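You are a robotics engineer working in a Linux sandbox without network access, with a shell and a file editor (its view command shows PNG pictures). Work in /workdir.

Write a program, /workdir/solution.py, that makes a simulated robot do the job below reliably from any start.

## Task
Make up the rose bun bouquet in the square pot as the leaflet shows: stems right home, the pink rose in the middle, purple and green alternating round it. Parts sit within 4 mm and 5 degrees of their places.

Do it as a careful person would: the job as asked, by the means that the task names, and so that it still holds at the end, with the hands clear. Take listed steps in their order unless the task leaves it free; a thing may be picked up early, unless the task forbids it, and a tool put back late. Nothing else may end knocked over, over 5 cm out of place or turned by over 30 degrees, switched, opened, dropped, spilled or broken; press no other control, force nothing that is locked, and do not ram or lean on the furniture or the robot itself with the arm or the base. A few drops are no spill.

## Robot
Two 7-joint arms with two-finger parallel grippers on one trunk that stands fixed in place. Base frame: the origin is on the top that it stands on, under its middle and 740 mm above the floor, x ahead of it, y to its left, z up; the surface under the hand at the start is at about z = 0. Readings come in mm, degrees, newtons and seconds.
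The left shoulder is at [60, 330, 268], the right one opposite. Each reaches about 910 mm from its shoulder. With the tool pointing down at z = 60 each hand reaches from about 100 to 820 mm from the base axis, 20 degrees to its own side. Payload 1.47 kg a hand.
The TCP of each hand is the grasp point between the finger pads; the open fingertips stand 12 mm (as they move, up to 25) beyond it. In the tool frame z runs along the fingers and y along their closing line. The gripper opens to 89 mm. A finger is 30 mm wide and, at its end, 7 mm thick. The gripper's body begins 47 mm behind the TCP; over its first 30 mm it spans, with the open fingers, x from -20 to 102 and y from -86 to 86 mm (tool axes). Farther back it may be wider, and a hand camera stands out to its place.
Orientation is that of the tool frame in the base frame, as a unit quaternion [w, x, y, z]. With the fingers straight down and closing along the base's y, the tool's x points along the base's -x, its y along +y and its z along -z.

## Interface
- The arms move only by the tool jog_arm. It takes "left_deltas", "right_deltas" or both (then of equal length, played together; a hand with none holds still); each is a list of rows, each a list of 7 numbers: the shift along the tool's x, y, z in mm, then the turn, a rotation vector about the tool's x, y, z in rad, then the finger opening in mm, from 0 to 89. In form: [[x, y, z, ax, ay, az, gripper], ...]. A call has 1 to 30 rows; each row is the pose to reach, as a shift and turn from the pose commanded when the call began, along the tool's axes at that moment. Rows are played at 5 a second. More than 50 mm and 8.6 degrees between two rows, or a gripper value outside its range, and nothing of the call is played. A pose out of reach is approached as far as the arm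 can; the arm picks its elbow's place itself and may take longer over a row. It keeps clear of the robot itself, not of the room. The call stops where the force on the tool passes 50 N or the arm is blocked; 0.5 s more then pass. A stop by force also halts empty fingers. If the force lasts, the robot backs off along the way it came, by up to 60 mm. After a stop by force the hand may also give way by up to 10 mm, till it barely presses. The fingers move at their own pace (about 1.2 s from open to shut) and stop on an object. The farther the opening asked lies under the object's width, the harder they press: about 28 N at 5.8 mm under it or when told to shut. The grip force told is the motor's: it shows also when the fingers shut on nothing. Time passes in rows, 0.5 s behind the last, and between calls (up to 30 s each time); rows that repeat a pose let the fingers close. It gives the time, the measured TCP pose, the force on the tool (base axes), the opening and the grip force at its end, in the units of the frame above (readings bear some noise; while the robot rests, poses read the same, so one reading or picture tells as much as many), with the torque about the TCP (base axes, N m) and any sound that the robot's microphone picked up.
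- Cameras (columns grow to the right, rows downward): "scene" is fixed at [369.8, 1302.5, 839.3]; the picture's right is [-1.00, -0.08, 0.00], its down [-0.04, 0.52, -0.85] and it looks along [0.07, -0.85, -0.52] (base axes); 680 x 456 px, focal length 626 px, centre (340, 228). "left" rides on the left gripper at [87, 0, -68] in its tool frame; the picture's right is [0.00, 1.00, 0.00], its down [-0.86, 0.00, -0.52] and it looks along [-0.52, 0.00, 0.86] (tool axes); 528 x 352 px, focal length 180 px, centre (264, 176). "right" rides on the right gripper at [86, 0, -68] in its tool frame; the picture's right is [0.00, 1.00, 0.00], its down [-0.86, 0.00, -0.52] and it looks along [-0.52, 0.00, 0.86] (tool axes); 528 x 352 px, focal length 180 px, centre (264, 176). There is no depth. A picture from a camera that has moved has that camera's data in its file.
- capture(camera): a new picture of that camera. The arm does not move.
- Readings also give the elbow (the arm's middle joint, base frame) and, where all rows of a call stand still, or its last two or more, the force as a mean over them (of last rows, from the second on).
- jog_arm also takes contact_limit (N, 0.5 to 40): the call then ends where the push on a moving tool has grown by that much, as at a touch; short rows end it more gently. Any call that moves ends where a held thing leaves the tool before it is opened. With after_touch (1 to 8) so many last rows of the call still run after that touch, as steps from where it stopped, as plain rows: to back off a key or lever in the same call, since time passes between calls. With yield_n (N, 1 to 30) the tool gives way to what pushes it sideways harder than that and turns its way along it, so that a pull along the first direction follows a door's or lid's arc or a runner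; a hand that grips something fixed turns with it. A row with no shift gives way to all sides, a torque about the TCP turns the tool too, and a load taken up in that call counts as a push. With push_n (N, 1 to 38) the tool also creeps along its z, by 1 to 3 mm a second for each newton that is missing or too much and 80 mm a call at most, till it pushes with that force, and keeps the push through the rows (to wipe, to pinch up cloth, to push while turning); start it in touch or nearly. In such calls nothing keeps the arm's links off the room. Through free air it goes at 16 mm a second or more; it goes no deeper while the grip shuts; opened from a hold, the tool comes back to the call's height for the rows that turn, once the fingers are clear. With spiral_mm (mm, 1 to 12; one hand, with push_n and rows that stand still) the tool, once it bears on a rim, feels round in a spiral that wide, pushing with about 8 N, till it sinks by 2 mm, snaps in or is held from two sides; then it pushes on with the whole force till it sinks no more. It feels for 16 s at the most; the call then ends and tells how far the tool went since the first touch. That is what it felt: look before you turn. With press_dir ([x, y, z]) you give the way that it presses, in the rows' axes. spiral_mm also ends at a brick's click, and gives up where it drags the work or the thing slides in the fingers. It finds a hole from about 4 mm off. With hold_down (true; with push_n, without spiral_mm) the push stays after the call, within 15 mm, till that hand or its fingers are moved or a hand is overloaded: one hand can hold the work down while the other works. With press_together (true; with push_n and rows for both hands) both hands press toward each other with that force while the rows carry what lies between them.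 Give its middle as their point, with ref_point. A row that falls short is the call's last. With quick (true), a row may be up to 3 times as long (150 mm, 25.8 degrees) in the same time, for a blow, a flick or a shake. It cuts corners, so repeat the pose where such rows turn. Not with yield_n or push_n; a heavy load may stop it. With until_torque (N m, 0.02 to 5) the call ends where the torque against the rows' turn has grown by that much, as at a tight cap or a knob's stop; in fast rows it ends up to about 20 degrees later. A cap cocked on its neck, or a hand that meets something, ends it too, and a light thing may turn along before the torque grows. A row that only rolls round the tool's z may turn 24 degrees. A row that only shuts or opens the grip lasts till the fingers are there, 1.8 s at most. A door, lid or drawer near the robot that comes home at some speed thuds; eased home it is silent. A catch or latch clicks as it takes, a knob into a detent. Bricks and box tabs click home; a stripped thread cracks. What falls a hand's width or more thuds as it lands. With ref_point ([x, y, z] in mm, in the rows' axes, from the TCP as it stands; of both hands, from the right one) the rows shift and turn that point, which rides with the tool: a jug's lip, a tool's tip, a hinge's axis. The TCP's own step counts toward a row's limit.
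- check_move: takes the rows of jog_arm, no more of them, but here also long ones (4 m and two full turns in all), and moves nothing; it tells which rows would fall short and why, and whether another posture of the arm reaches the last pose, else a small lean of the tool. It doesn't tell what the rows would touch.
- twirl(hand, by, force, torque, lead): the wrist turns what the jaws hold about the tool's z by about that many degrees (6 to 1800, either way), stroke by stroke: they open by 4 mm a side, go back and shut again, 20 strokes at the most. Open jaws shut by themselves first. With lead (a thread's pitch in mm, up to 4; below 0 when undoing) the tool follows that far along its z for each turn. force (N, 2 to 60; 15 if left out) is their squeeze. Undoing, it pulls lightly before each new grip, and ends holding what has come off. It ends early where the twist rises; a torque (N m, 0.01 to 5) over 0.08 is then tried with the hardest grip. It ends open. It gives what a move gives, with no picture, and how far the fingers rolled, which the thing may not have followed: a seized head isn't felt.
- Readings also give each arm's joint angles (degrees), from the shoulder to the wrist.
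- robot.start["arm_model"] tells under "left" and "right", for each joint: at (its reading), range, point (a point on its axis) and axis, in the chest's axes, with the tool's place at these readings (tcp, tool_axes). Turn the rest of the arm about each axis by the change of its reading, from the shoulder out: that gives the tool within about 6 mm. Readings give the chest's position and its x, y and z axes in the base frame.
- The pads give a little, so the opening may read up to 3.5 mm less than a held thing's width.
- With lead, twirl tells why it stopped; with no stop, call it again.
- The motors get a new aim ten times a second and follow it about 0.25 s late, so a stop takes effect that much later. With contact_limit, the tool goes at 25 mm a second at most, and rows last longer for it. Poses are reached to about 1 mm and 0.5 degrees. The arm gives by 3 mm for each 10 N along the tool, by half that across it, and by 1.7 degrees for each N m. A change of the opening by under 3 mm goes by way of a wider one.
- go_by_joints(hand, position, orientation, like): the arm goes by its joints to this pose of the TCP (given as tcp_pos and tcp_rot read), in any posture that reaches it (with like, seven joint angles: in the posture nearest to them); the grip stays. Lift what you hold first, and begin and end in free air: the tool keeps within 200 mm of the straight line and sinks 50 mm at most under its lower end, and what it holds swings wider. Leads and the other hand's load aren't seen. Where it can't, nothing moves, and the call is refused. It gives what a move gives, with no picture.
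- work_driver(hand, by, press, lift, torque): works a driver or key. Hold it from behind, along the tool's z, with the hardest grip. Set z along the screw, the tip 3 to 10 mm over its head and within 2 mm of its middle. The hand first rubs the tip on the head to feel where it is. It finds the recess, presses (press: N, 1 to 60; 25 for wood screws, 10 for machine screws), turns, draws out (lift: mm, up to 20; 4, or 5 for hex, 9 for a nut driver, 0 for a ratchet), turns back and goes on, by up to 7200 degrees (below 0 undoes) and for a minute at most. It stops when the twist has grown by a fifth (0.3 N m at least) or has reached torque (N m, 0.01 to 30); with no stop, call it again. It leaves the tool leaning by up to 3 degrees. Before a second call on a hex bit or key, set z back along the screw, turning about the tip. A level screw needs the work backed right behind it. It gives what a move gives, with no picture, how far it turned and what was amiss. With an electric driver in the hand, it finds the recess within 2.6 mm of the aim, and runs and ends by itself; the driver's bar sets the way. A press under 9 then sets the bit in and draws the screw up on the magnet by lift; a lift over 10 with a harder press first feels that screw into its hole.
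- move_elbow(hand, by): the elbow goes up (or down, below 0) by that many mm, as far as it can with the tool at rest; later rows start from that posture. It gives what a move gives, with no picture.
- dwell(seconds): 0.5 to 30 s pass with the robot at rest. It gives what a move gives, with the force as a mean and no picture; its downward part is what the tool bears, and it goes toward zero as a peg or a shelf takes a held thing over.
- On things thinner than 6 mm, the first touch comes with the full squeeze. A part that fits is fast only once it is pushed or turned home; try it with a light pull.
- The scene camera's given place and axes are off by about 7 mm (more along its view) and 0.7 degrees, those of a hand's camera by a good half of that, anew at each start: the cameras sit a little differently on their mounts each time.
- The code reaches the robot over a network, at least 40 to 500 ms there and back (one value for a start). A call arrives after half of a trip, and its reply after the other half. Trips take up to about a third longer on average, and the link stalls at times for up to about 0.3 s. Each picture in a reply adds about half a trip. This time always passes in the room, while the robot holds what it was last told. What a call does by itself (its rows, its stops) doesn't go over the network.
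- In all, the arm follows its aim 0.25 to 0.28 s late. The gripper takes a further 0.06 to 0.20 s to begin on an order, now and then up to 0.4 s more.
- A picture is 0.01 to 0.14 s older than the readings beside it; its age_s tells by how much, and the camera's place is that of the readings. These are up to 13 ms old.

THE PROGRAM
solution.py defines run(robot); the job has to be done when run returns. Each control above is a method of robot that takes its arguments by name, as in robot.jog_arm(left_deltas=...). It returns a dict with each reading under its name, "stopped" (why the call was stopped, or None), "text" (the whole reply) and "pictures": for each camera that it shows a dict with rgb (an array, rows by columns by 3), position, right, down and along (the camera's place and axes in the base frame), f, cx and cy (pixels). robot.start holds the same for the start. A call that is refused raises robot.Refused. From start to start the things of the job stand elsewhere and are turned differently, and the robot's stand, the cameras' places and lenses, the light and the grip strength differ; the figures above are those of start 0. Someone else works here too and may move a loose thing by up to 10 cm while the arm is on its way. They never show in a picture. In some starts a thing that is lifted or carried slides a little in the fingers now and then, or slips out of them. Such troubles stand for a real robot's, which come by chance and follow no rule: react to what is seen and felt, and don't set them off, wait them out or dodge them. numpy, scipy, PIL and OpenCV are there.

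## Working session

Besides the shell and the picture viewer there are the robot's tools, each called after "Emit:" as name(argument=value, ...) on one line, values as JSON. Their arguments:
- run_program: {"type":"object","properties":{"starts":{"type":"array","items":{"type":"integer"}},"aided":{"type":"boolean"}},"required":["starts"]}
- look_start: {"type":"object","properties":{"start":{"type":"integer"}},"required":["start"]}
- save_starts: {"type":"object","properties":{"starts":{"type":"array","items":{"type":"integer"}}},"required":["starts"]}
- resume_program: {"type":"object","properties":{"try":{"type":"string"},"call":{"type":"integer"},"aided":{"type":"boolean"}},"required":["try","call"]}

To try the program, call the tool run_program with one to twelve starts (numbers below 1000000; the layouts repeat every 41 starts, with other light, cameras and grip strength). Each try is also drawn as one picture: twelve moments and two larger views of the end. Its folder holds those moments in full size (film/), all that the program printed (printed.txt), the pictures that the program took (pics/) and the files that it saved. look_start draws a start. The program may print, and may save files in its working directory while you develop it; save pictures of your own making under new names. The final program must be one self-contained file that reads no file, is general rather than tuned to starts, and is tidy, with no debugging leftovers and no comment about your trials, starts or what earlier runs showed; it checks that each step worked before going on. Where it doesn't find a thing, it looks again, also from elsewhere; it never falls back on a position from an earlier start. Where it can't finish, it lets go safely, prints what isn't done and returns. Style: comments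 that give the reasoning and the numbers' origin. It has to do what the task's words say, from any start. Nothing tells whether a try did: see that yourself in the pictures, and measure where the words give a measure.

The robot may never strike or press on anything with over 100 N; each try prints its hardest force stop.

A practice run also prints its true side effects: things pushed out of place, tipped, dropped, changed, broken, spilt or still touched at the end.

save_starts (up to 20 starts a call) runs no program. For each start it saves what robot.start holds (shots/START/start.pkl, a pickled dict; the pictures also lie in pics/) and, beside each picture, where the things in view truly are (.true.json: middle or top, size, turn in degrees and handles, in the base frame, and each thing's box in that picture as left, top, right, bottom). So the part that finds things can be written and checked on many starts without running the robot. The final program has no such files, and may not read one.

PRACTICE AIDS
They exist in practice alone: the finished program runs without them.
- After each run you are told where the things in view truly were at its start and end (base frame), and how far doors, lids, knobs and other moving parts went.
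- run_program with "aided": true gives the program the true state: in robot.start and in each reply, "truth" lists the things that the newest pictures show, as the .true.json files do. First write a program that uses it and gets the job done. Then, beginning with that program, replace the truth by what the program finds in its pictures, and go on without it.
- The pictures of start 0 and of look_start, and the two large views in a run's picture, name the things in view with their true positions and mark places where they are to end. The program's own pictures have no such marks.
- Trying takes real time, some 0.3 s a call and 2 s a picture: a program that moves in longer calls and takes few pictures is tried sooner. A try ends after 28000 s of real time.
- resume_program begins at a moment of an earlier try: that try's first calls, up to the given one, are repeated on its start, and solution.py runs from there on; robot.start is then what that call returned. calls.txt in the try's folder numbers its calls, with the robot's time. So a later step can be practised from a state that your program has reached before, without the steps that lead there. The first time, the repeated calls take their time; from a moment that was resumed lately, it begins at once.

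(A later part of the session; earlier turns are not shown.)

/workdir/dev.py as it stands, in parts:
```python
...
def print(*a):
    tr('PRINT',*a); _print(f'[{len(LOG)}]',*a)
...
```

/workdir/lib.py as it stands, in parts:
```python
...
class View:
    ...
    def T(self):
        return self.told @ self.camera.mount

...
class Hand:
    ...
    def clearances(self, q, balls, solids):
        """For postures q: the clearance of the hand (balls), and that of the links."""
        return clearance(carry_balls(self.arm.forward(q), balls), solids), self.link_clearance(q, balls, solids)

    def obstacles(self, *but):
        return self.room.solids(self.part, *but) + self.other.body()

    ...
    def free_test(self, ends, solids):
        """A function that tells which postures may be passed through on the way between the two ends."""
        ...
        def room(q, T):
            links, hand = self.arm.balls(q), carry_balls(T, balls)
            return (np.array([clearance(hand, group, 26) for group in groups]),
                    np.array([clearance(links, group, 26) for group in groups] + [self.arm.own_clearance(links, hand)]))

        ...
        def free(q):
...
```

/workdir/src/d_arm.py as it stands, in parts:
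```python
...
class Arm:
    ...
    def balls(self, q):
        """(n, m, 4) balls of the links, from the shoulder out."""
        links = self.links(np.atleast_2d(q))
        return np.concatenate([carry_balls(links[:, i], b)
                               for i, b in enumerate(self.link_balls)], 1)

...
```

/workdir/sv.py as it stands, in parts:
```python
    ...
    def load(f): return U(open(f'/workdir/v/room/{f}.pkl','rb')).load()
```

```bash
cd /workdir; grep -v '  pic' runs/023_start43/trace.txt | cut -c1-200 | head -120; ls runs/023_start43
```

```text
[50] survey -> 18 views, walls 2, missing [] hol[ 152. -127.   95.] pot[ 364. -281.   50.] ste[ 92. 144.  15.] ste[ 478. -128.   25.] ste[529.   8.  24.] ste[332. 105.  24.] gre[ 544. -516.   26.] gre
[50] inspect 
[50] slide_pot 
[50] plan_transfer -> holder [ 152.1 -127.4   94.8] cost 6.7 right 20/53 open 71 direct 1.6s
[59]     fit pot 2 S 0.74/518 moved [ 0.5  1.  -0.6] 0.1 err [ 0.3  0.9 -0.8] tilt 0.1/0
[59]     fit pot 2 S 0.74/518 moved [ 0.5  1.  -0.6] 0.1 err [ 0.3  0.9 -0.8] tilt 0.1/0
[64]     fit holder 2 S 0.88/857 moved [0.4 0.5 0.4] 0.1 err [ 0.5  0.1 -0.1] tilt 0.1/0
[64]     fit holder 2 S 0.88/857 moved [0.4 0.5 0.4] 0.1 err [ 0.5  0.1 -0.1] tilt 0.1/0
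[64] plan_transfer -> holder [ 152.5 -126.9   95. ] cost 8.6 right 20/53 open 71 direct 1.2s
[64] pick 
[67]     fit holder 1 S 0.92/310 moved [-0.  -0.3  0. ] 0.1 err [ 0.4 -0.1 -0.3] tilt 0.1/0
[68]    jog_arm right [152.6, -123.2, 167.2] F [0.0, 0.3, 0.1] w 70.9 0.1 
[69]     fit holder 1 S 0.89/522 moved [-0.  -0.4  0.3] 0.1 err [ 0.4 -0.3  0. ] tilt 0.1/0
[72]     fit holder 1 H 0.91/529 moved [-0.1 -0.4  0.5] 0.2 err [ 0.  -0.1  0.6] tilt 0.2/0
[72] fit 
[74]     fit holder 1 H 0.90/526 moved [ 0.  -0.  -0.4] 0.3 err [-0.5  0.2  0.6] tilt 0.6/0
[74]     fit pot 1 S 0.84/76 moved [-0.  -0.3 -0. ] 0.1 err [ 0.2  0.6 -0.5] tilt 0.0/0
[74] insert 
[76]    jog_arm right [367.6, -276.1, 264.6] F [-0.4, 0.1, -1.5] w 53.5 28.0 
[77]     fit holder 1 H 0.86/503 moved [ 0.4  0.4 -0.1] 3.3 err [-0.3 -0.2  0.6] tilt 0.6/1
[77]     fit pot 1 S 0.72/98 moved [-0.  -0.7  0. ] 0.1 err [ 0.2  0.2 -0.5] tilt 0.0/0
[79]    jog_arm right [367.3, -277.9, 236.6] F [0.1, 0.0, -2.7] w 53.5 28.1 ['stopped in row 10 (right hand): touch']
[80]    jog_arm right [367.7, -277.4, 235.0] F [-0.2, 0.0, 3.9] w 53.5 28.0 
[86]     fit pot 2 S 0.84/165 moved [-0.2 -0.4 -0. ] 0.4 err [ 0.1  0.5 -0.5] tilt 0.0/0
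[86]     fit pot 2 S 0.84/165 moved [-0.2 -0.4 -0. ] 0.4 err [ 0.1  0.5 -0.5] tilt 0.0/0
[86] insert 
[88]    jog_arm right [367.0, -283.8, 264.9] F [0.1, 0.7, -0.6] w 53.5 28.1 
[89]     fit holder 1 H 0.89/503 moved [ 0.9 -0.7  0.3] 3.4 err [-0.3 -0.1  0.2] tilt 0.2/0
[91]    jog_arm right [367.0, -282.8, 235.9] F [-0.6, -0.6, -1.5] w 53.5 27.8 ['stopped in row 11 (right hand): touch']
[92]    jog_arm right [368.2, -283.0, 234.3] F [-0.3, -0.8, 5.0] w 53.5 27.3 
[100]     fit pot 2 S 0.81/296 moved [ 0.2 -0.3  0. ] 0.6 err [ 0.2  0.2 -0.5] tilt 0.0/0
[100]     fit pot 2 S 0.81/296 moved [ 0.2 -0.3  0. ] 0.6 err [ 0.2  0.2 -0.5] tilt 0.0/0
[100] insert 
[103]    jog_arm right [367.6, -277.7, 266.1] F [-0.3, -0.3, -1.6] w 53.5 28.0 
[104]     fit holder 1 H 0.87/481 moved [-0.4 -1.  -0. ] 4.0 err [0.4 0.3 0. ] tilt 2.2/2
[106]    jog_arm right [366.9, -278.5, 213.2] F [-0.1, 0.0, 0.7] w 53.5 28.1 ['stopped in row 18 (right hand): touch']
[108] inspect 
[112]     fit holder 2 S 0.95/501 moved [ 0.7 -0.3  0.3] 0.3 err [-0.1 -0.1  0. ] tilt 0.1/0
[112]     fit holder 2 A 0.94/506 moved [ 0.  -0.   0.6] 0.1 err [-0.1 -0.2  0.3] tilt 0.1/0
[112] plan_transfer -> stem [ 477.6 -127.7   24.5] cost 5.3 right 45/53 open 71 direct 3.2s
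[120]     fit stem 2 A 0.93/368 moved [ 0.4 -0.1  0.1] 4.0 err [ 0.5 -0.4  0.5] tilt 77.6/78
[120]     fit stem 2 A 0.93/368 moved [ 0.4 -0.1  0.1] 4.0 err [ 0.5 -0.4  0.5] tilt 77.6/78
[120] plan_transfer -> stem [ 478.  -127.8   24.7] cost 7.1 right 35/53 open 71 direct 0.8s
[120] pick 
[124]     fit stem 1 S 0.99/148 moved [ 0.5  0.5 -0. ] 0.1 err [0.9 0.1 0.5] tilt 77.6/78
[125]    jog_arm right [484.6, -113.1, 34.2] F [0.6, -0.8, -0.5] w 70.8 0.1 
[126]     fit stem 1 S 0.96/231 moved [ 0.5  0.3 -0.1] 0.2 err [ 0.8 -0.1  0.5] tilt 77.6/78
[129]     fit stem 1 H 0.94/229 moved [ 0.  -0.3  0.1] 0.3 err [ 0.4 -0.1  0.8] tilt 77.7/78
[129] fit 
[131]     fit stem 1 H 0.88/229 moved [ 0.2 -0.5 -0. ] 0.4 err [-0.3 -0.1 -0.3] tilt 22.6/23
[131]     fit holder 1 S 0.99/130 moved [0.4 0.1 0. ] 0.1 err [ 0.3 -0.1 -0.3] tilt 0.0/0
[131] insert 
[133]    jog_arm right [291.9, -240.0, 209.3] F [0.5, -0.5, 0.2] w 53.9 27.2 
[134]     fit stem 1 H 0.84/205 moved [-0.4  1.5 -0.2] 0.9 err [0.4 0.8 0.1] tilt 22.7/23
[134]     fit holder 1 S 0.81/316 moved [-0.   0.6  0.2] 0.2 err [-0.1  0.5 -0.1] tilt 0.1/0
[136]    jog_arm right [305.3, -245.7, 170.6] F [-0.3, -1.2, -1.2] w 53.9 28.0 ['stopped in row 15 (right hand): touch']
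[137]    jog_arm right [306.5, -245.1, 167.8] F [-4.3, -0.4, 12.0] w 53.9 27.5 
[139] inspect 
[144]     fit holder 2 S 0.79/842 moved [-0.  -0.2  0.5] 0.5 err [-0.1 -0.3  0.2] tilt 0.1/0
[144]     fit stem 2 A 0.91/194 moved [-0.5 -1.6 -0.3] 1.3 err [-0.4 -0.4 -0.2] tilt 21.8/22
[144]     fit holder 2 A 0.79/842 moved [-0.  -0.   0.5] 0.1 err [-0.1 -0.3  0.2] tilt 0.1/0
[144] plan_transfer -> stem [331.5 104.7  24.3] cost 5.1 left 35/53 open 71 direct 2.3s
[154]     fit stem 2 A 0.95/378 moved [ 0.2 -0.2  0.3] 2.8 err [ 0.3 -0.1  0.2] tilt 77.3/78
[154]     fit stem 2 A 0.95/378 moved [ 0.2 -0.2  0.3] 2.8 err [ 0.3 -0.1  0.2] tilt 77.3/78
[154] plan_transfer -> stem [331.7 104.5  24.5] cost 6.9 left 35/53 open 71 direct 0.9s
[154] pick 
[159]     fit stem 1 S 0.99/140 moved [-0.2 -0.3 -0. ] 0.1 err [ 0.1 -0.4  0.2] tilt 77.3/78
[160]    jog_arm left [316.6, 101.8, 34.1] F [0.3, -1.2, -0.3] w 70.6 0.1 
[161]     fit stem 1 S 0.96/216 moved [ 0.1 -0.  -0.1] 0.1 err [ 0.4 -0.1  0.2] tilt 77.3/78
[164]     fit stem 1 H 0.91/214 moved [ 0.4  0.  -1.4] 0.5 err [-0.6 -0.8 -1.7] tilt 77.7/78
[164] fit 
[166]     fit stem 1 H 0.92/212 moved [-0.1  0.3 -0.2] 0.3 err [ 0.5 -0.7 -0.7] tilt 22.5/22
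[166]     fit holder 1 S 0.96/156 moved [ 0.3  0.1 -0.1] 0.5 err [ 0.2 -0.2 -0.4] tilt 0.1/0
[166] insert 
[168]    jog_arm left [399.7, -202.9, 208.3] F [-0.3, 0.7, 0.1] w 53.7 27.9 
[169]     fit stem 1 H 0.90/163 moved [ 0.3 -0.5  0.3] 0.6 err [-0.1 -1.1 -0.4] tilt 22.2/22
[169]     fit holder 1 S 0.68/249 moved [0.2 1.1 0.1] 0.5 err [ 0.2  0.8 -0.2] tilt 0.1/0
[171]    jog_arm left [392.9, -218.1, 167.4] F [-0.2, 0.5, 1.1] w 53.7 28.0 ['stopped in row 16 (left hand): touch']
[172]    jog_arm left [393.8, -219.6, 167.6] F [-0.4, 3.7, 10.7] w 53.7 28.2 
[174] inspect 
[179]     fit holder 2 S 0.93/583 moved [-0.2 -0.6 -0. ] 0.0 err [-0.3 -0.9 -0.3] tilt 0.0/0
[179]     fit stem 2 A 0.98/166 moved [ 0.2  0.1 -1.1] 1.2 err [-0.2 -0.4 -1.1] tilt 21.5/22
[179]     fit holder 2 A 0.93/579 moved [-0.  0. -0.] 0.1 err [-0.3 -0.9 -0.3] tilt 0.1/0
[179]     fit stem 2 A 0.97/153 moved [-0.5 -0.1 -0.6] 2.7 err [ 1.4  1.5 -0.3] tilt 22.7/22
[179] plan_transfer -> stem [529.5   8.   24.4] cost 6.2 right 58/53 open 71 direct 1.2s
[189]     fit stem 2 A 0.97/418 moved [0.5 0.4 0.1] 1.9 err [-0.5  0.2  0.4] tilt 77.6/78
[189]     fit stem 2 A 0.97/418 moved [0.5 0.4 0.1] 1.9 err [-0.5  0.2  0.4] tilt 77.6/78
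[189] plan_transfer -> stem [530.    8.4  24.5] cost 8.1 right 58/53 open 71 direct 0.6s
[189] pick 
[193]     fit stem 1 S 0.97/177 moved [ 0.6 -0.4  0. ] 0.1 err [ 0.2 -0.3  0.4] tilt 77.6/78
[194]    jog_arm right [540.5, 2.0, 36.7] F [-0.3, -0.1, -0.9] w 70.7 0.0 
[195]     fit stem 1 S 1.00/280 moved [ 0.4 -0.6  0. ] 0.2 err [-0.1 -0.5  0.5] tilt 77.6/78
[198]     fit stem 1 H 0.96/283 moved [0.  0.  0.4] 0.4 err [ 0.3 -0.1  0.9] tilt 77.8/78
[198] fit 
[200]     fit stem 1 H 0.93/283 moved [-0.1  0.2  0. ] 0.4 err [ 0.  -0.2 -0.3] tilt 22.3/22
[200]     fit holder 1 S 0.00/0 moved [0. 0. 0.] 0.0 err [-0.3 -0.9 -0.3] tilt 0.0/0
[200]     fit pot 1 S 0.00/0 moved [0. 0. 0.] 0.0 err [ 0.7 -0.9 -0.5] tilt 0.0/0
[200]     fit stem 1 S 0.00/0 moved [0. 0. 0.] 0.0 err [ 1.  -0.1  0.3] tilt 22.5/22
[200]     fit stem 1 S 0.00/0 moved [0. 0. 0.] 0.0 err [-0.5 -1.2  0.3] tilt 22.5/22
[205]     fit holder 2 S 0.96/447 moved [0.2 0.2 0.4] 0.1 err [-0.1 -0.7  0.1] tilt 0.0/0
[205]     fit holder 2 S 0.96/447 moved [0.2 0.2 0.4] 0.1 err [-0.1 -0.7  0.1] tilt 0.0/0
[205] insert 
[209]    jog_arm right [331.9, -361.3, 204.6] F [0.5, -0.6, -0.5] w 53.6 28.2 
[210]     fit stem 1 H 0.90/202 moved [ 0.5 -1.  -0.3] 2.0 err [-0.3 -0.5  0.5] tilt 22.9/23
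[210]     fit holder 1 S 0.68/381 moved [ 0.3 -1.4  0.1] 0.4 err [ 0.2 -2.2 -0.2] tilt 0.2/0
[212]    jog_arm right [339.0, -345.0, 165.9] F [-0.4, 0.2, -0.4] w 53.6 27.5 ['stopped in row 15 (right hand): touch']
[213]    jog_arm right [339.7, -345.1, 165.0] F [-2.1, -1.9, 10.2] w 53.6 28.2 
[215] inspect 
[219]     fit holder 2 S 0.92/489 moved [0.4 0.5 0.5] 0.2 err [ 0.3 -0.2  0.2] tilt 0.1/0
[219]     fit stem 2 A 0.89/132 moved [ 0.  -0.4 -0.1] 1.5 err [1.1 0.3 0.1] tilt 22.3/22
[219]     fit holder 2 A 0.92/485 moved [ 0.  -0.1  0.7] 0.1 err [ 0.3 -0.3  0.4] tilt 0.1/0
[219]     fit stem 2 A 0.93/137 moved [-0.2 -0.  -0.3] 0.5 err [ 0.2 -0.7 -0. ] tilt 22.5/22
[219]     fit stem 2 A 0.96/145 moved [ 0.1  0.4 -0.3] 1.4 err [ 0.3 -0.  -0.1] tilt 22.3/22
[219] plan_transfer -> stem [ 91.6 144.2  15.1] cost 11.8 right 98/7 open 25 relay [ 559.8 -686.4    2.8] 2.6s
[229]     fit stem 2 A 0.93/326 moved [0.7 0.2 0.3] 2.2 err [ 0.4  0.3 -0.1] tilt 179.9/180
[229]     fit stem 2 A 0.93/326 moved [0.7 0.2 0.3] 2.2 err [ 0.4  0.3 -0.1] tilt 179.9/180
[229] plan_transfer -> stem [ 92.3 144.3  15.4] cost 14.0 right 98/7 open 25 relay [ 399.4 -495.3    2.8] 2.6s
[229] pick 
[232]     fit stem 1 S 0.88/109 moved [ 1.  -0.2 -0. ] 2.1 err [ 1.4  0.2 -0.1] tilt 179.9/180
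[233]    jog_arm right [110.6, 147.5, 64.1] F [-0.4, -0.6, -0.1] w 25.1 0.0 
calls.txt
film
film.png
log.pkl
pics
printed.txt
solution.py
trace.txt
```

```bash
cd /workdir; grep -v '  pic' runs/023_start48/trace.txt | cut -c1-200 | head -70; cat dev.py
```

```text
[48]     fit holder 4 S 0.06/619 moved [3.2 8.3 0. ] 2.1 err [301.2 262.7  45.7] tilt 0.0/0
[48]     fit holder 4 S 0.05/674 moved [ 2.1 -0.7 -0. ] 0.7 err [300.1 253.8  45.7] tilt 0.0/0
[48]     fit holder 4 S 0.14/690 moved [4.9 0.3 0. ] 1.1 err [324.6 264.7  45.7] tilt 0.0/0
[48]     fit holder 4 S 0.06/619 moved [ 3.9 -0.7  0. ] 3.8 err [323.6 263.7  45.7] tilt 0.0/0
[48]     fit holder 4 S 0.07/839 moved [-2.1 -1.2 -0. ] 3.6 err [395.5 274.7  -0.3] tilt 0.0/0
[48]     fit holder 4 S 0.07/867 moved [-3.6  5.2 -0. ] 0.8 err [365.6 328.   -0.3] tilt 0.0/0
[48] survey -> 18 views, walls 2, missing [] hol[163. 634.  95.] pot[280. 323.  50.] ste[401. 438.  24.] ste[363. 577.  59.] ste[534. 528.  24.] ste[480. 740.  24.] gre[374.  68.  26.] gre[251.  39.  
[48] inspect 
[48] slide_pot 
[48] plan_transfer -> holder [162.9 634.4  94.8] cost 6.7 left 20/53 open 71 direct 1.5s
[54]     fit pot 2 S 0.51/541 moved [-0.5  0.4 -0.3] 0.3 err [ 65.2 -73.5  -0.6] tilt 0.0/0
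[58]     fit pot 4 S 0.28/976 moved [-0.5  0.4 -0.3] 0.3 err [ 65.2 -73.5  -0.6] tilt 0.0/0
[58] PRINT Setback: the pot is not where it was.
[89]     fit holder 4 S 0.15/568 moved [ 5.4 -3.1 -0. ] 1.4 err [363.8 269.2  45.7] tilt 0.0/0
[89]     fit holder 4 S 0.15/358 moved [ 0.8 -3.6 -0. ] 1.4 err [359.1 268.7  45.7] tilt 0.0/0
[89]     fit holder 4 S 0.07/480 moved [ 3.3  7.7 -0. ] 2.9 err [ 363.  -876.9   -0.3] tilt 0.0/0
[89]     fit holder 4 S 0.05/758 moved [ 0.8 -0.6 -0. ] 8.4 err [351.7 283.9  -0.3] tilt 0.0/0
[89]     fit holder 4 S 0.12/752 moved [1.1 0.9 0. ] 0.1 err [409.8 312.7  -0.3] tilt 0.0/0
[89] survey -> 14 views, walls 2, missing [] hol[163. 634.  95.] pot[215. 397.  50.] ste[363. 577.  59.] ste[535. 528.  24.] ste[401. 438.  24.] ste[480. 739.  24.] gre[251.  38.  26.] gre[374.  68.  
[89] inspect 
[89] slide_pot 
[93]     fit pot 2 S 0.92/465 moved [-0.2  0.2 -0.2] 0.3 err [ 0.3  0.  -0.6] tilt 0.1/0
[93]     fit pot 2 S 0.92/465 moved [-0.2  0.2 -0.2] 0.3 err [ 0.3  0.  -0.6] tilt 0.1/0
[96]     fit pot 1 S 0.64/195 moved [ 0.7  0.1 -0. ] 0.0 err [ 1.   0.2 -0.5] tilt 0.0/0
[97]    jog_arm left [263.8, 404.3, 95.6] F [0.5, -0.9, -0.4] w 25.1 0.1 
[98]     fit pot 1 S 0.46/281 moved [ 0.1 -0.2 -0.1] 1.4 err [ 0.5 -0.2 -0.6] tilt 0.1/0
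[100]    jog_arm left [289.9, 431.4, 94.5] F [-3.7, -4.3, 0.8] w 5.2 26.9 
[102] plan_transfer -> holder [162.9 634.2  94.8] cost 8.7 left 20/53 open 71 direct 1.3s
[107]     fit pot 2 S 0.78/446 moved [ 1.9 -0.1 -0.6] 0.2 err [ 0.5 -0.5 -0.5] tilt 0.2/0
[107]     fit pot 2 S 0.78/446 moved [ 1.9 -0.1 -0.6] 0.2 err [ 0.5 -0.5 -0.5] tilt 0.2/0
[111]     fit holder 2 S 0.89/646 moved [-0.1  0.1  0.1] 0.1 err [-0.2  0.3 -0.4] tilt 0.1/0
[111]     fit holder 2 S 0.89/646 moved [-0.1  0.1  0.1] 0.1 err [-0.2  0.3 -0.4] tilt 0.1/0
[111] plan_transfer -> holder [162.8 634.3  95. ] cost 10.6 left 20/53 open 71 direct 1.2s
[111] pick 
[114]     fit holder 1 S 0.96/304 moved [ 0.3  0.  -0. ] 0.0 err [ 0.   0.3 -0.3] tilt 0.0/0
[115]    jog_arm left [162.3, 637.1, 166.0] F [0.0, 0.4, 0.4] w 70.9 0.2 
[116]     fit holder 1 S 0.96/527 moved [0.2 0.1 0. ] 0.1 err [-0.   0.4 -0.3] tilt 0.1/0
[119]     fit holder 1 H 0.93/519 moved [ 0.2 -0.3  0. ] 0.2 err [-0.2 -0.6  0.4] tilt 0.1/0
[119] fit 
[121]     fit holder 1 H 0.92/572 moved [ 0.6  2.5 -0.3] 4.8 err [0.5 0.3 0. ] tilt 1.4/1
[121]     fit pot 1 S 0.94/71 moved [ 0.2 -1.7  0. ] 0.5 err [ 0.7 -2.2 -0.5] tilt 0.0/0
[121] insert 
[123]    jog_arm left [243.4, 425.3, 265.7] F [0.7, 0.8, -0.9] w 51.7 27.9 
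[124]     fit holder 1 H 0.92/551 moved [ 3.3  2.6 -3.2] 2.4 err [0.2 0.3 0.3] tilt 1.8/2
[124]     fit pot 1 S 0.61/95 moved [ 0.9 -2.6  0. ] 0.4 err [ 1.4 -3.1 -0.5] tilt 0.0/0
[126]    jog_arm left [241.5, 420.5, 216.0] F [-1.1, 0.2, 0.7] w 51.7 27.8 ['stopped in row 18 (left hand): touch']
[128] inspect 
[132]     fit holder 2 S 0.95/572 moved [ 0.7  0.6 -0. ] 0.3 err [ 0.2  0.2 -0.3] tilt 0.0/0
[132]     fit holder 2 A 0.95/575 moved [ 0.  -0.  -0.1] 0.1 err [ 0.2  0.2 -0.4] tilt 0.1/0
[132] plan_transfer -> stem [363.1 576.5  59.1] cost 6.0 left 45/53 open 71 direct 2.3s
[137]     fit stem 2 A 0.93/426 moved [-0.   0.5  0.2] 0.7 err [ 0.6  0.3 -0.7] tilt 54.0/55
[137]     fit stem 2 A 0.93/426 moved [-0.   0.5  0.2] 0.7 err [ 0.6  0.3 -0.7] tilt 54.0/55
[137] plan_transfer -> stem [363.1 577.   59.3] cost 8.0 left 45/53 open 71 direct 0.8s
[137] pick 
[141]     fit stem 1 S 0.98/162 moved [-0.1 -0.3 -0. ] 0.2 err [ 0.5  0.1 -0.6] tilt 54.1/55
[142]    jog_arm left [356.3, 582.2, 75.5] F [-0.4, -0.2, 0.5] w 70.7 0.0 
[143]     fit stem 1 S 1.00/252 moved [-0.5 -0.3  0. ] 0.3 err [ 0.2  0.2 -0.6] tilt 54.1/55
[146]     fit stem 1 H 0.96/254 moved [ 0.4 -0.4  0.5] 0.5 err [ 0.1 -0.1  0.4] tilt 54.4/55
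[146] fit 
[149]     fit stem 1 H 0.94/254 moved [-0.2  0.4  0. ] 0.4 err [-0.5 -0.3 -0.4] tilt 22.4/22
[149]     fit holder 1 S 1.00/32 moved [-1.  -0.5 -0. ] 0.3 err [-0.8 -0.4 -0.3] tilt 0.0/0
[149]     fit pot 1 S 0.00/0 moved [0. 0. 0.] 0.0 err [ 1.2  0.2 -0.5] tilt 0.0/0
[153]     fit holder 2 S 0.90/646 moved [-0.1 -0.5 -0.4] 0.2 err [ 0.1 -0.3 -0.7] tilt 0.1/0
[153]     fit holder 2 S 0.90/646 moved [-0.1 -0.5 -0.4] 0.2 err [ 0.1 -0.3 -0.7] tilt 0.1/0
[153] insert 
[155]    jog_arm left [201.8, 352.0, 208.2] F [0.3, 0.0, -0.6] w 54.5 27.3 
[156]     fit stem 1 H 0.87/204 moved [-0.2  0.3 -0.1] 0.6 err [ 0.4 -0.1 -0.6] tilt 22.3/23
[156]     fit holder 1 S 0.58/481 moved [-0.1 -0.3  0.1] 0.6 err [ 0.1 -0.5 -0.2] tilt 0.2/0
[158]    jog_arm left [211.1, 365.8, 166.4] F [-0.2, -0.2, -0.1] w 54.5 27.8 ['stopped in row 16 (left hand): touch']
[159]    jog_arm left [212.0, 364.9, 166.1] F [-1.4, -2.8, 10.7] w 54.5 27.7 

import pickle,time,traceback
np.set_printoptions(suppress=True,precision=1,linewidth=200)
TR=[]; LOG=[]; TRUTH=[[]]
def tr(*a): TR.append(f'[{len([1 for k,r in LOG if not isinstance(r,str)])}] '+' '.join(map(str,a)))
class Rec:
    def __init__(s,r): s.r=r; s.start=r.start; s.Refused=r.Refused; s.n=0
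    def __getattr__(s,k):
        f=getattr(s.r,k)
        def g(**kw):
            try: r=f(**kw)
            except s.Refused as e:
                LOG.append((k,str(e))); tr('REFUSED',k,e,{a:np.round(b,1).tolist() if a!='hand' else b for a,b in kw.items() if 'delt' not in a}); raise
            q=dict(r)
            if r.get('pictures'): q['pictures']={c:{a:b for a,b in p.items() if a!='rgb'} for c,p in r['pictures'].items()}
            LOG.append((k,q))
            if r.get('truth'): TRUTH[0]=r['truth']
            if k=='capture': tr('  pic',s.n,kw['camera']); s.n+=1
            else:
                h=kw.get('hand') or ('left' if 'left_deltas' in kw else 'right')
                extra=[l[:230].replace('the force on the tool changed by as much as was asked; the commanded pose now lies on the row\'s line, as far along as the tool got','touch') for l in r['text'].split('\n') if l and not l.startswith(('time','left_','right_','chest','left joints','right joints'))]
                if extra or 'contact_limit' in kw or 'push_n' in kw: tr('  ',k,h,r[h+'_tcp_pos'],'F',r[h+'_ft_force'],'w',r[h+'_width'],r[h+'_finger_force'],extra or '')
            return r
        return g
def truth_err(name,T,part):
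    best=''
    ts=[t for t in TRUTH[0] if {'pot':'gift','holder':'holder','stem':'cupped'}.get(name,name.split()[0]+' steamed') in t['name']]
    if ts:
        c=carry(T,UP*{'pot':43.5,'holder':81.7,'stem':57.5}.get(name,20.8)); t=min(ts,key=lambda t:dist(t['centre'],c))
        best=f"err {c-t['centre']} tilt {np.degrees(angle_between(T[:3,2],UP)):.1f}/{t['tilt']}"
    return best
_fit=Stock.fit
def fit_(self,part,views,slack,*a,**k):
    r=_fit(self,part,views,slack,*a,**k)
    if len(views)<5:
        d=inverse(k.get('T',part.T))@r.T
        tr('    fit',part.name,len(views),'H' if slack is IN_FINGERS else 'S' if slack is SLIDING else 'A',f'{r.share:.2f}/{r.seen}','moved',part.moved_to(r.T).centre-part.moved_to(k.get('T',part.T)).centre,f'{np.degrees(np.linalg.norm(turn_of(d[:3,:3]))):.1f}',truth_err(part.name,r.T,part))
    return r
Stock.fit=fit_
def wrap(cls,name,before=None,after=None):
    f=getattr(cls,name) if isinstance(cls,type) else cls[name]
    def g(*a,**k):
        if before: tr(name,before(*a,**k))
        t=time.process_time(); r=f(*a,**k)
        if after: tr(name,'->',after(r,*a,**k),f'{time.process_time()-t:.1f}s')
        return r
    setattr(cls,name,g) if isinstance(cls,type) else cls.__setitem__(name,g)
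def lean(g): return f'{np.degrees(np.arctan2(-g.T[2,0],-g.T[2,2])):.0f}/{g.width:.0f}'
wrap(globals(),'plan_transfer',after=lambda p,*a:f"{p.part.name} {p.part.centre} cost {p.cost:.1f} {p.pick.hand.name} {lean(p.pick.grasp)} open {p.pick.opening} "+('direct' if p.rest is None else f'relay {p.rest[:3,3]}') if p.part else 'NONE')
wrap(Room,'survey',after=lambda r,s:f"{len(s.views)} views, walls {len(s.walls)}, missing {s.stock.missing()} "+' '.join(f"{p.name[:3]}{'*' if p.seat is not None else ''}{p.centre.round()}" for p in s.stock.parts))
for n in ('slide_pot','pick','fit','lay_down','insert','inspect','leave'): wrap(Job,n,before=lambda *a:'')
_print=print
def print(*a):
    tr('PRINT',*a); _print(f'[{len(LOG)}]',*a)
_run=run
def run(robot):
    t=time.process_time()
    try: _run(Rec(robot))
    except BaseException:
        tr(traceback.format_exc()); _print(traceback.format_exc()[-600:])
    open('trace.txt','w').write('\n'.join(TR)); pickle.dump((robot.start,LOG),open('log.pkl','wb'))
    _print('cpu',round(time.process_time()-t))
```

```bash
cd /workdir; grep -v '  pic' runs/023_start46/trace.txt | grep -v '    fit' | cut -c1-220 | sed -n '1,200p' | grep -n -B2 -A2 'PRINT\|REFUSED'; cat sv.py; cat runs/023_start46/printed.txt | tail -20
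```

```text
12-[76] inspect 
13-[85] plan_transfer -> stem [329.4 137.7 106.5] cost 5.0 left 25/53 open 71 direct 4.2s
14:[88] PRINT Setback: the left hand cannot get a look at the stem.
15-[88] inspect 
16-[88] plan_transfer -> stem [329.4 137.7 106.5] cost 5.6 right 15/53 open 71 direct 4.5s
--
71-[284] inspect 
72-[288] plan_transfer -> green rose [701.8 136.3  26.9] cost 4.8 left -0/47 open 64.8 direct 0.8s
73:[290] PRINT Setback: the left hand cannot get a look at the green rose.
74-[290] inspect 
75-[290] plan_transfer -> green rose [701.8 136.3  26.9] cost 6.8 left -0/47 open 64.8 direct 0.9s
76:[291] PRINT Setback: the left hand cannot get a look at the green rose.
77-[291] inspect 
78-[291] plan_transfer -> green rose [701.8 136.3  26.9] cost 7.4 right -26/47 open 64.8 direct 0.8s
--
104-[374] inspect 
105-[378] plan_transfer -> pink rose [634.7  79.5  27. ] cost 5.0 left -0/47 open 64.8 direct 0.9s
106:[380] PRINT Setback: the left hand cannot get a look at the pink rose.
107-[380] inspect 
108-[380] plan_transfer -> pink rose [634.7  79.5  27. ] cost 5.2 right -0/47 open 64.8 direct 1.2s
--
116-[405] inspect 
117-[410] leave 
118:[414] PRINT The bouquet is made up.
# sv.py run call : replay and pickle the room (for offline planning) as v/room/<run>_<call>.pkl ; load(f)
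import sys,pickle,importlib.util,os,io
if __name__=='__main__':
    from replay import replayer
    run,until=sys.argv[1],int(sys.argv[2])
    sp=importlib.util.spec_from_file_location('sol',f'runs/{run}/solution.py'); m=importlib.util.module_from_spec(sp); sys.modules['sol']=m; sp.loader.exec_module(m)
    R=replayer(run); R.until=until; job=m.Job(R)
    try: job.work()
    except R.Stop: pass
    except Exception as e: print('EXC',repr(e))
    for h in job.room.hands: h.robot=None
    for v in job.room.views: v.maps={}; v.drawn_for=None; v.far=None
    os.makedirs('v/room',exist_ok=True); pickle.dump(job,open(f'v/room/{run}_{until}.pkl','wb'))
else:
    exec(open('/workdir/lib.py').read()); np.set_printoptions(suppress=True,precision=1,linewidth=220); G=globals()
    class OldGrasp(Grasp):
        def __new__(c,*a): return Grasp(*(a if len(a)==5 else a[:2]+(11,)+a[2:]))
    class U(pickle.Unpickler):
        def find_class(s,mod,n): return OldGrasp if n=='Grasp' else G[n] if mod=='sol' else super().find_class(mod,n)
    def load(f): return U(open(f'/workdir/v/room/{f}.pkl','rb')).load()
[88] Setback: the left hand cannot get a look at the stem.
[290] Setback: the left hand cannot get a look at the green rose.
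[291] Setback: the left hand cannot get a look at the green rose.
[380] Setback: the left hand cannot get a look at the pink rose.
[414] The bouquet is made up.
cpu 290
```

```bash
cd /workdir; grep -v '  pic' runs/023_start43/trace.txt | cut -c1-200 | sed -n '118,175p'
```

```text
[229] pick 
[232]     fit stem 1 S 0.88/109 moved [ 1.  -0.2 -0. ] 2.1 err [ 1.4  0.2 -0.1] tilt 179.9/180
[233]    jog_arm right [110.6, 147.5, 64.1] F [-0.4, -0.6, -0.1] w 25.1 0.0 
[234]     fit stem 1 S 0.72/116 moved [-4.2 -0.6  0. ] 3.3 err [-3.8 -0.2 -0. ] tilt 179.9/180
[236] PRINT Setback: the stem has shifted.
[236] inspect 
[236] plan_transfer -> stem [ 92.3 144.3  15.4] cost 14.3 right 98/7 open 25 relay [467.  203.5   2.8] 2.6s
[246]     fit stem 2 A 0.95/265 moved [ 0.  -0.3 -0.1] 0.3 err [ 0.5 -0.  -0.1] tilt 179.8/180
[246]     fit stem 2 A 0.95/265 moved [ 0.  -0.3 -0.1] 0.3 err [ 0.5 -0.  -0.1] tilt 179.8/180
[246] plan_transfer -> stem [ 92.4 144.   15.4] cost 15.8 right 98/7 open 25 relay [488.4 152.5   2.8] 2.1s
[246] pick 
[249]     fit stem 1 S 0.89/108 moved [ 0.9  0.5 -0. ] 1.2 err [ 1.4  0.5 -0.2] tilt 179.8/180
[250]    jog_arm right [109.8, 146.9, 62.8] F [0.1, 0.1, 0.0] w 25.0 0.0 
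[251]     fit stem 1 S 0.73/117 moved [-4.  -0.2  0. ] 3.1 err [-3.5 -0.2 -0.1] tilt 179.8/180
[253] PRINT Setback: the stem has shifted.
[253] inspect 
[253] plan_transfer -> stem [ 92.4 144.   15.4] cost 16.4 left 98/7 open 25 relay [436.  183.5   2.8] 2.0s
[262]     fit stem 2 A 0.96/259 moved [-0.5  0.  -0.7] 1.4 err [-0.1  0.1 -0.8] tilt 179.9/180
[262]     fit stem 2 A 0.96/259 moved [-0.5  0.  -0.7] 1.4 err [-0.1  0.1 -0.8] tilt 179.9/180
[262] plan_transfer -> stem [ 91.9 144.   14.7] cost 20.6 left 98/7 open 25 relay [497.3 154.5   2.8] 3.4s
[262] pick 
[267]     fit stem 1 S 0.90/78 moved [ 0.3 -0.1 -0. ] 0.6 err [ 0.2  0.  -0.8] tilt 179.9/180
[268]    jog_arm left [112.2, 144.1, 87.4] F [0.5, -0.1, -0.8] w 24.3 0.1 
[269]     fit stem 1 S 0.65/85 moved [-4.6 -0.3  0. ] 0.3 err [-4.7 -0.2 -0.8] tilt 179.9/180
[271] PRINT Setback: the stem has shifted.
[307] survey -> 14 views, walls 2, missing [] hol*[ 365. -281.  141.] pot*[ 365. -281.   50.] ste*[ 391. -230.  154.] ste*[ 314. -255.  154.] ste*[ 339. -332.  154.] ste[ 92. 144.  15.] gre[ 657. -435
[307] inspect 
[312]     fit holder 2 S 0.97/366 moved [0.1 0.1 0.2] 0.1 err [ 0.3 -0.  -0.1] tilt 0.0/0
[312]     fit holder 2 A 0.96/363 moved [ 0.  -0.1  0.4] 0.1 err [ 0.3 -0.1  0.1] tilt 0.1/0
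[312]     fit stem 2 A 0.98/118 moved [ 0.   0.3 -0.9] 1.2 err [ 0.5  0.7 -0.9] tilt 21.4/22
[312]     fit stem 2 A 0.98/123 moved [-0.1 -0.4 -0.4] 0.2 err [ 0.3 -0.7 -0.1] tilt 22.4/22
[312]     fit stem 2 A 0.98/133 moved [ 0.1 -0.3 -0.3] 1.1 err [ 0.7  0.9 -0. ] tilt 22.4/22
[312] plan_transfer -> stem [ 91.8 144.2  14.6] cost 18.3 right -135/7 open 25 relay [ 384.4 -711.3    2.8] 4.2s
[322]     fit stem 2 A 0.90/281 moved [ 0.4 -0.1  0.7] 1.5 err [ 0.2  0.2 -0.2] tilt 180.0/180
[322]     fit stem 2 A 0.90/281 moved [ 0.4 -0.1  0.7] 1.5 err [ 0.2  0.2 -0.2] tilt 180.0/180
[322] plan_transfer -> stem [ 92.2 144.1  15.3] cost 20.4 right -135/7 open 25 relay [ 370.  -647.     2.8] 13.6s
[322] pick 
[327]     fit stem 1 S 0.98/118 moved [-0.3  0.3 -0. ] 1.4 err [-0.1  0.4 -0.2] tilt 180.0/180
[328]    jog_arm right [103.7, 138.0, 78.7] F [0.5, -0.9, 0.0] w 24.8 0.0 
[329]     fit stem 1 S 0.90/167 moved [ 0.4 -0.  -0. ] 1.8 err [ 0.6  0.1 -0.2] tilt 180.0/180
[332]     fit stem 1 H 0.94/143 moved [ 0.1 -0.1  0.2] 0.5 err [ 0.1 -0.2  0.2] tilt 179.5/180
[332] lay_down 
[335]     fit stem 1 H 0.97/141 moved [ 0.3  0.3 -0.3] 0.5 err [-0.1  0.5 -0.5] tilt 78.4/78
[336]    jog_arm right [391.3, -620.8, 26.0] F [0.0, -0.1, 0.1] w 7.0 27.4 ['stopped in row 26 (right hand): touch']
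[338] inspect 
[338] plan_transfer -> stem [ 430.  -569.9   24.1] cost 5.1 right 35/53 open 71 direct 0.6s
[343]     fit stem 2 A 0.96/352 moved [ 1.6 -1.7  0. ] 1.4 err [-0.4  0.1 -0.1] tilt 77.4/78
[343]     fit stem 2 A 0.96/352 moved [ 1.6 -1.7  0. ] 1.4 err [-0.4  0.1 -0.1] tilt 77.4/78
[343]     fit green rose 2 S 0.00/0 moved [0. 0. 0.] 0.0 err [2.2 0.2 1.6] tilt 1.3/24
[343] plan_transfer -> stem [ 431.5 -571.6   24.2] cost 6.9 right 35/53 open 71 direct 0.7s
[343] pick 
[346]     fit stem 1 S 0.97/148 moved [ 0.4  0.4 -0. ] 0.1 err [-0.   0.4 -0.1] tilt 77.5/78
[347]    jog_arm right [441.3, -559.5, 34.8] F [0.7, 0.5, -0.2] w 70.6 0.0 
[348]     fit stem 1 S 0.97/228 moved [ 0.3  0.1 -0.1] 0.1 err [-0.2  0.2 -0.2] tilt 77.5/78
[351]     fit stem 1 H 0.95/228 moved [-0.1 -0.3 -0.4] 0.2 err [-0.1  0.5 -0.3] tilt 77.5/78
[351] fit 
[353]     fit stem 1 H 0.91/225 moved [-0.1  0.8  0.1] 0.1 err [0.1 1.  0.1] tilt 22.4/22
[353]     fit holder 1 S 0.98/103 moved [-0.2  0.2 -0. ] 0.1 err [ 0.   0.2 -0.3] tilt 0.0/0
```

```bash
cd /workdir; cat replay.py; sed -n '80,95p' runs/023_start46/calls.txt | cut -c1-250; time python sv.py 023_start46 88 2>&1 | tail -5
```

```text
# replay.py run  -> runs the run's own solution.py (or, with 'new', the present one) against the logged replies
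import sys,pickle,glob,cv2,os
def replayer(run):
    start,LOG=pickle.load(open(f'runs/{run}/log.pkl','rb'))
    pics=[f for f in sorted(glob.glob(f'runs/{run}/pics/*.png'),key=lambda f:int(os.path.basename(f).split('_')[0])) if not os.path.basename(f).startswith('000')]
    class Stop(BaseException): pass
    class R:
        class Refused(Exception): pass
        def __init__(s): s.start=start; s.i=0; s.p=0; s.until=1e9; s.Stop=Stop
        def __getattr__(s,k):
            def g(**kw):
                if s.i>=min(len(LOG),s.until): raise Stop()
                k0,r=LOG[s.i]; s.i+=1
                assert k0==k,(s.i,k0,k)
                if isinstance(r,str): raise s.Refused(r)
                if k=='capture':
                    r=dict(r); r['pictures']={c:dict(p,rgb=cv2.imread(pics[s.p])[...,::-1].copy()) for c,p in r['pictures'].items()}; s.p+=1
                return r
            return g
    return R()
80 167.2 s go_by_joints
81 169.1 s go_by_joints
82 171.0 s go_by_joints
83 171.2 s capture
84 173.5 s go_by_joints
85 173.7 s capture
86 180.4 s go_by_joints
87 183.1 s go_by_joints
88 184.3 s jog_arm
89 218.4 s go_by_joints
90 220.9 s jog_arm
91 223.8 s go_by_joints
92 226.4 s go_by_joints
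93 227.6 s go_by_joints
94 227.8 s capture
95 230.8 s go_by_joints
[0] Setback: the left hand cannot get a look at the stem.
real	1m37.368s
user	2m44.309s
sys	0m1.898s
```

View /workdir/runs/023_start46/film.png

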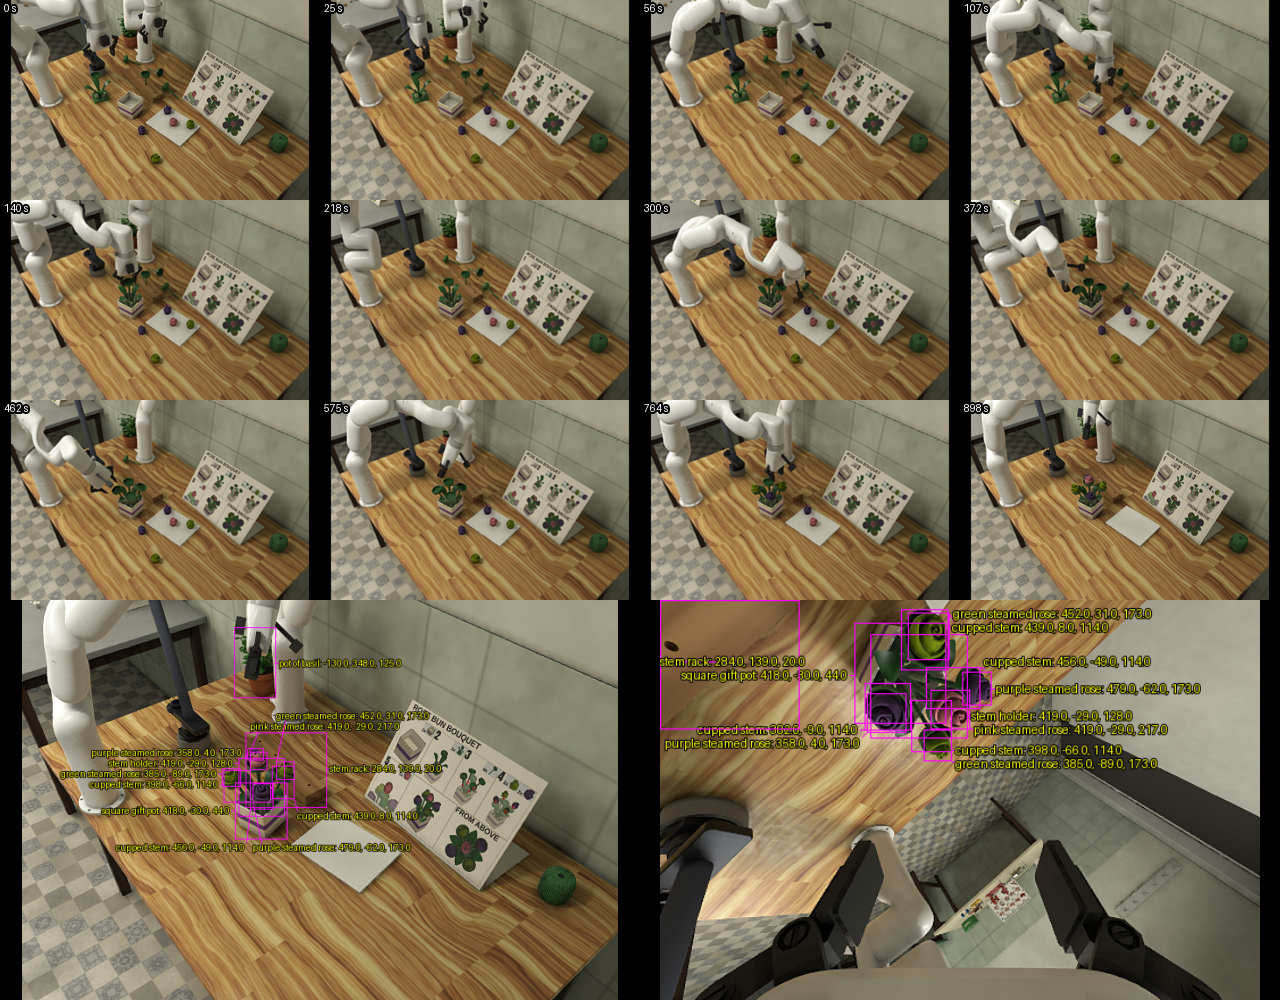

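```bash
cd /workdir; cat > t32.py <<'E'
from sv import *
import time
job=load('023_start46_88'); room=job.room
L,R=room.hands
print('q',np.degrees(L.q),L.T[:3,3],'R',R.T[:3,3])
print('corners',room.corners); print([(w.normals,w.offsets) for w in room.walls]); print(room.feet)
for s in L.obstacles():
    h,l=L.clearances(L.q[None],L.balls(),[s])
    if min(h[0],l[0])<30: print(type(s).__name__,h,l,getattr(s,'low',None),getattr(s,'high',None))
print([np.degrees(q) for q in L.shunned])
for g in L.shunned:
    for s in L.obstacles():
        h,l=L.clearances(g[None],L.balls(),[s])
        if min(h[0],l[0])<26: print('  ',type(s).__name__,h,l)
    ends=np.array([L.q,g]); free=L.free_test(ends,L.obstacles())
    print(free(np.linspace(L.q,g,40)).astype(int))
E
python t32.py
```

```text
q [139.5  -7.6  21.9  98.6   2.8  88.3 -98.6] [-359.8  206.1  386.5] R [ 346.5 -574.2  389.9]
corners [[-300. -392.    0.]
 [1196. -392.    0.]
 [1196.  504.    0.]
 [-300.  504.    0.]]
[(array([[-1., -0., -0.]]), array([-1186.])), (array([[-0., -1., -0.]]), array([-494.]))]
[[  60.  330.    0.]
 [  60. -330.    0.]]
[array([ 12.7,  -1.6, -11.7,  90.3,  -0.3,  91.3,  44.6]), array([ -7.5, -24. ,   1.4, 114.9,   0.6,  89.1,  -7. ]), array([-12. , -30.9,   5.5, 119.9,   2.8,  90.9,   9.4]), array([ -3.2, -17.6,   5.4, 108. ,   1.6,  89.6, 117.6]), array([-4.6, -1. , -0.1, 86.9, -0. , 94. , 47.4]), array([ -5.2,  -6.7,   4.1, 102.1,   0.5,  84.6, -89.2]), array([ 19.4,  -5.3,   7. , 123.9,  -1.9,  85.6, -43.9]), array([   6.4,   12.2,   -1.8,  121.2,   24.2,   88.5, -142.9]), array([   6.8,   11.5,   14.6,  112.9,    1.5,   90.5, -145.3]), array([ 16.7,  16.3,   6.1, 108.5,  10.7,  87.4, -67.7]), array([ -23.6,   -0.7,   22.9,   94.7,    0.3,   86. , -124.1]), array([-35.9, -23.2,  22.3, 115.5,   8.6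,  86.2, -33.9])]
[1 1 1 0 0 0 0 0 0 0 0 0 0 0 0 0 0 0 0 0 1 0 0 0 0 0 0 1 1 1 1 1 1 1 1 1 1 1 1 1]
[1 1 1 0 0 0 0 0 0 0 0 0 0 0 0 0 0 0 1 0 0 0 0 0 1 1 1 1 1 1 1 1 1 1 1 1 1 1 1 1]
[1 1 1 0 0 0 0 0 0 0 0 0 0 0 0 0 0 0 0 0 0 0 0 1 1 1 1 1 1 1 1 1 1 1 1 1 1 1 1 1]
[1 1 1 0 0 0 0 0 0 0 0 0 0 0 0 0 0 0 0 0 0 0 0 0 1 1 1 1 1 1 1 1 1 1 1 1 1 1 1 1]
   Convex [30.1] [20.7]
[1 1 1 0 0 0 0 0 0 0 0 0 0 0 0 0 0 0 0 0 0 0 0 0 1 1 1 1 1 1 1 1 1 1 1 1 1 1 1 1]
[1 1 1 1 0 0 0 0 0 0 0 0 0 0 0 0 0 0 0 0 0 0 0 0 1 1 1 1 1 1 1 1 1 1 1 1 1 1 1 1]
[1 1 1 1 1 1 1 0 0 0 0 0 0 0 0 0 0 0 0 0 1 1 1 0 0 0 0 0 0 1 1 1 1 1 1 1 1 1 1 1]
   Convex [32.7] [22.6]
[1 1 1 1 1 1 0 0 0 0 0 0 0 0 0 0 0 0 0 0 0 0 0 0 0 0 1 1 1 1 1 1 0 0 1 1 1 1 1 1]
[1 1 1 1 1 1 1 0 0 0 0 0 0 0 0 0 0 0 0 0 0 0 0 0 0 0 1 1 1 1 1 1 1 1 0 0 1 1 1 1]
[1 1 1 1 1 1 1 0 0 0 0 0 0 0 0 0 0 0 0 0 0 0 0 0 0 0 0 0 1 1 1 1 0 0 0 0 0 0 0 1]
[1 1 1 0 0 0 0 0 0 0 0 0 0 0 0 0 0 0 0 0 0 1 1 1 1 1 1 1 1 1 1 1 1 1 1 1 1 1 1 1]
[1 1 1 0 0 0 0 0 0 0 0 0 0 0 0 0 0 0 0 0 1 1 1 1 1 1 1 1 1 1 1 1 1 1 1 1 1 1 1 1]
```

```bash
cd /workdir; cat > t33.py <<'E'
import pickle,sys,numpy as np
np.set_printoptions(suppress=True,precision=0,linewidth=200)
start,LOG=pickle.load(open(f'runs/{sys.argv[1]}/log.pkl','rb')); h=sys.argv[2]
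last=None;i=0
for k,r in LOG:
    if isinstance(r,str): print('refused',r); continue
    i+=1
    if h+'_joint angles' in r:
        q=np.array(r[h+'_joint angles'])
        if last is None or np.abs(q-last).max()>3: print(i,k,q,np.array(r[h+'_tcp_pos']))
        last=q
E
python t33.py 023_start46 left
```

```text
1 jog_arm [  35.  -28.   -5.  116.   -2.   93. -150.] [346. 182. 398.]
5 go_by_joints [  35.  -28.   -5.  116.   -3.   93. -135.] [346. 182. 398.]
7 go_by_joints [ 34. -28.  -5. 115.  -2.  93. -45.] [346. 182. 398.]
9 go_by_joints [ 33. -28.  -4. 115.  -2.  93.  44.] [346. 182. 398.]
11 go_by_joints [ 32. -28.  -4. 116.  -2.  93. 135.] [347. 182. 398.]
32 go_by_joints [15. 35. -4. 56.  3. 55. 47.] [800. 166. 393.]
34 go_by_joints [ 65. -15.  -7. 100.  -6.  84. -49.] [313. -20. 438.]
35 go_by_joints [ 93. -12.  -2. 108.  -0.  84. -62.] [ 52. -84. 363.]
37 go_by_joints [ 89. -12.   2. 108.   0.  84. -29.] [ 50. -84. 361.]
77 go_by_joints [ 90. -27. -11. 105.   4. 102. -79.] [109.  21. 453.]
78 go_by_joints [141. -27. -37.  68. -19. 115. -27.] [158.  14. 617.]
79 go_by_joints [ 153.  -45.  -23.   68.  -50.  136. -121.] [260. 128. 622.]
80 go_by_joints [156. -43.   8.  56. -35. 111. -91.] [ 47. 226. 818.]
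81 go_by_joints [140.  -8.  22.  99.   3.  88. -98.] [-360.  206.  386.]
89 go_by_joints [130.   1.  35.  91.  -1.  88.  66.] [-401.  201.  380.]
201 go_by_joints [ 127.  -21.   34.  109.   11.   88. -121.] [-323.  259.  377.]
```

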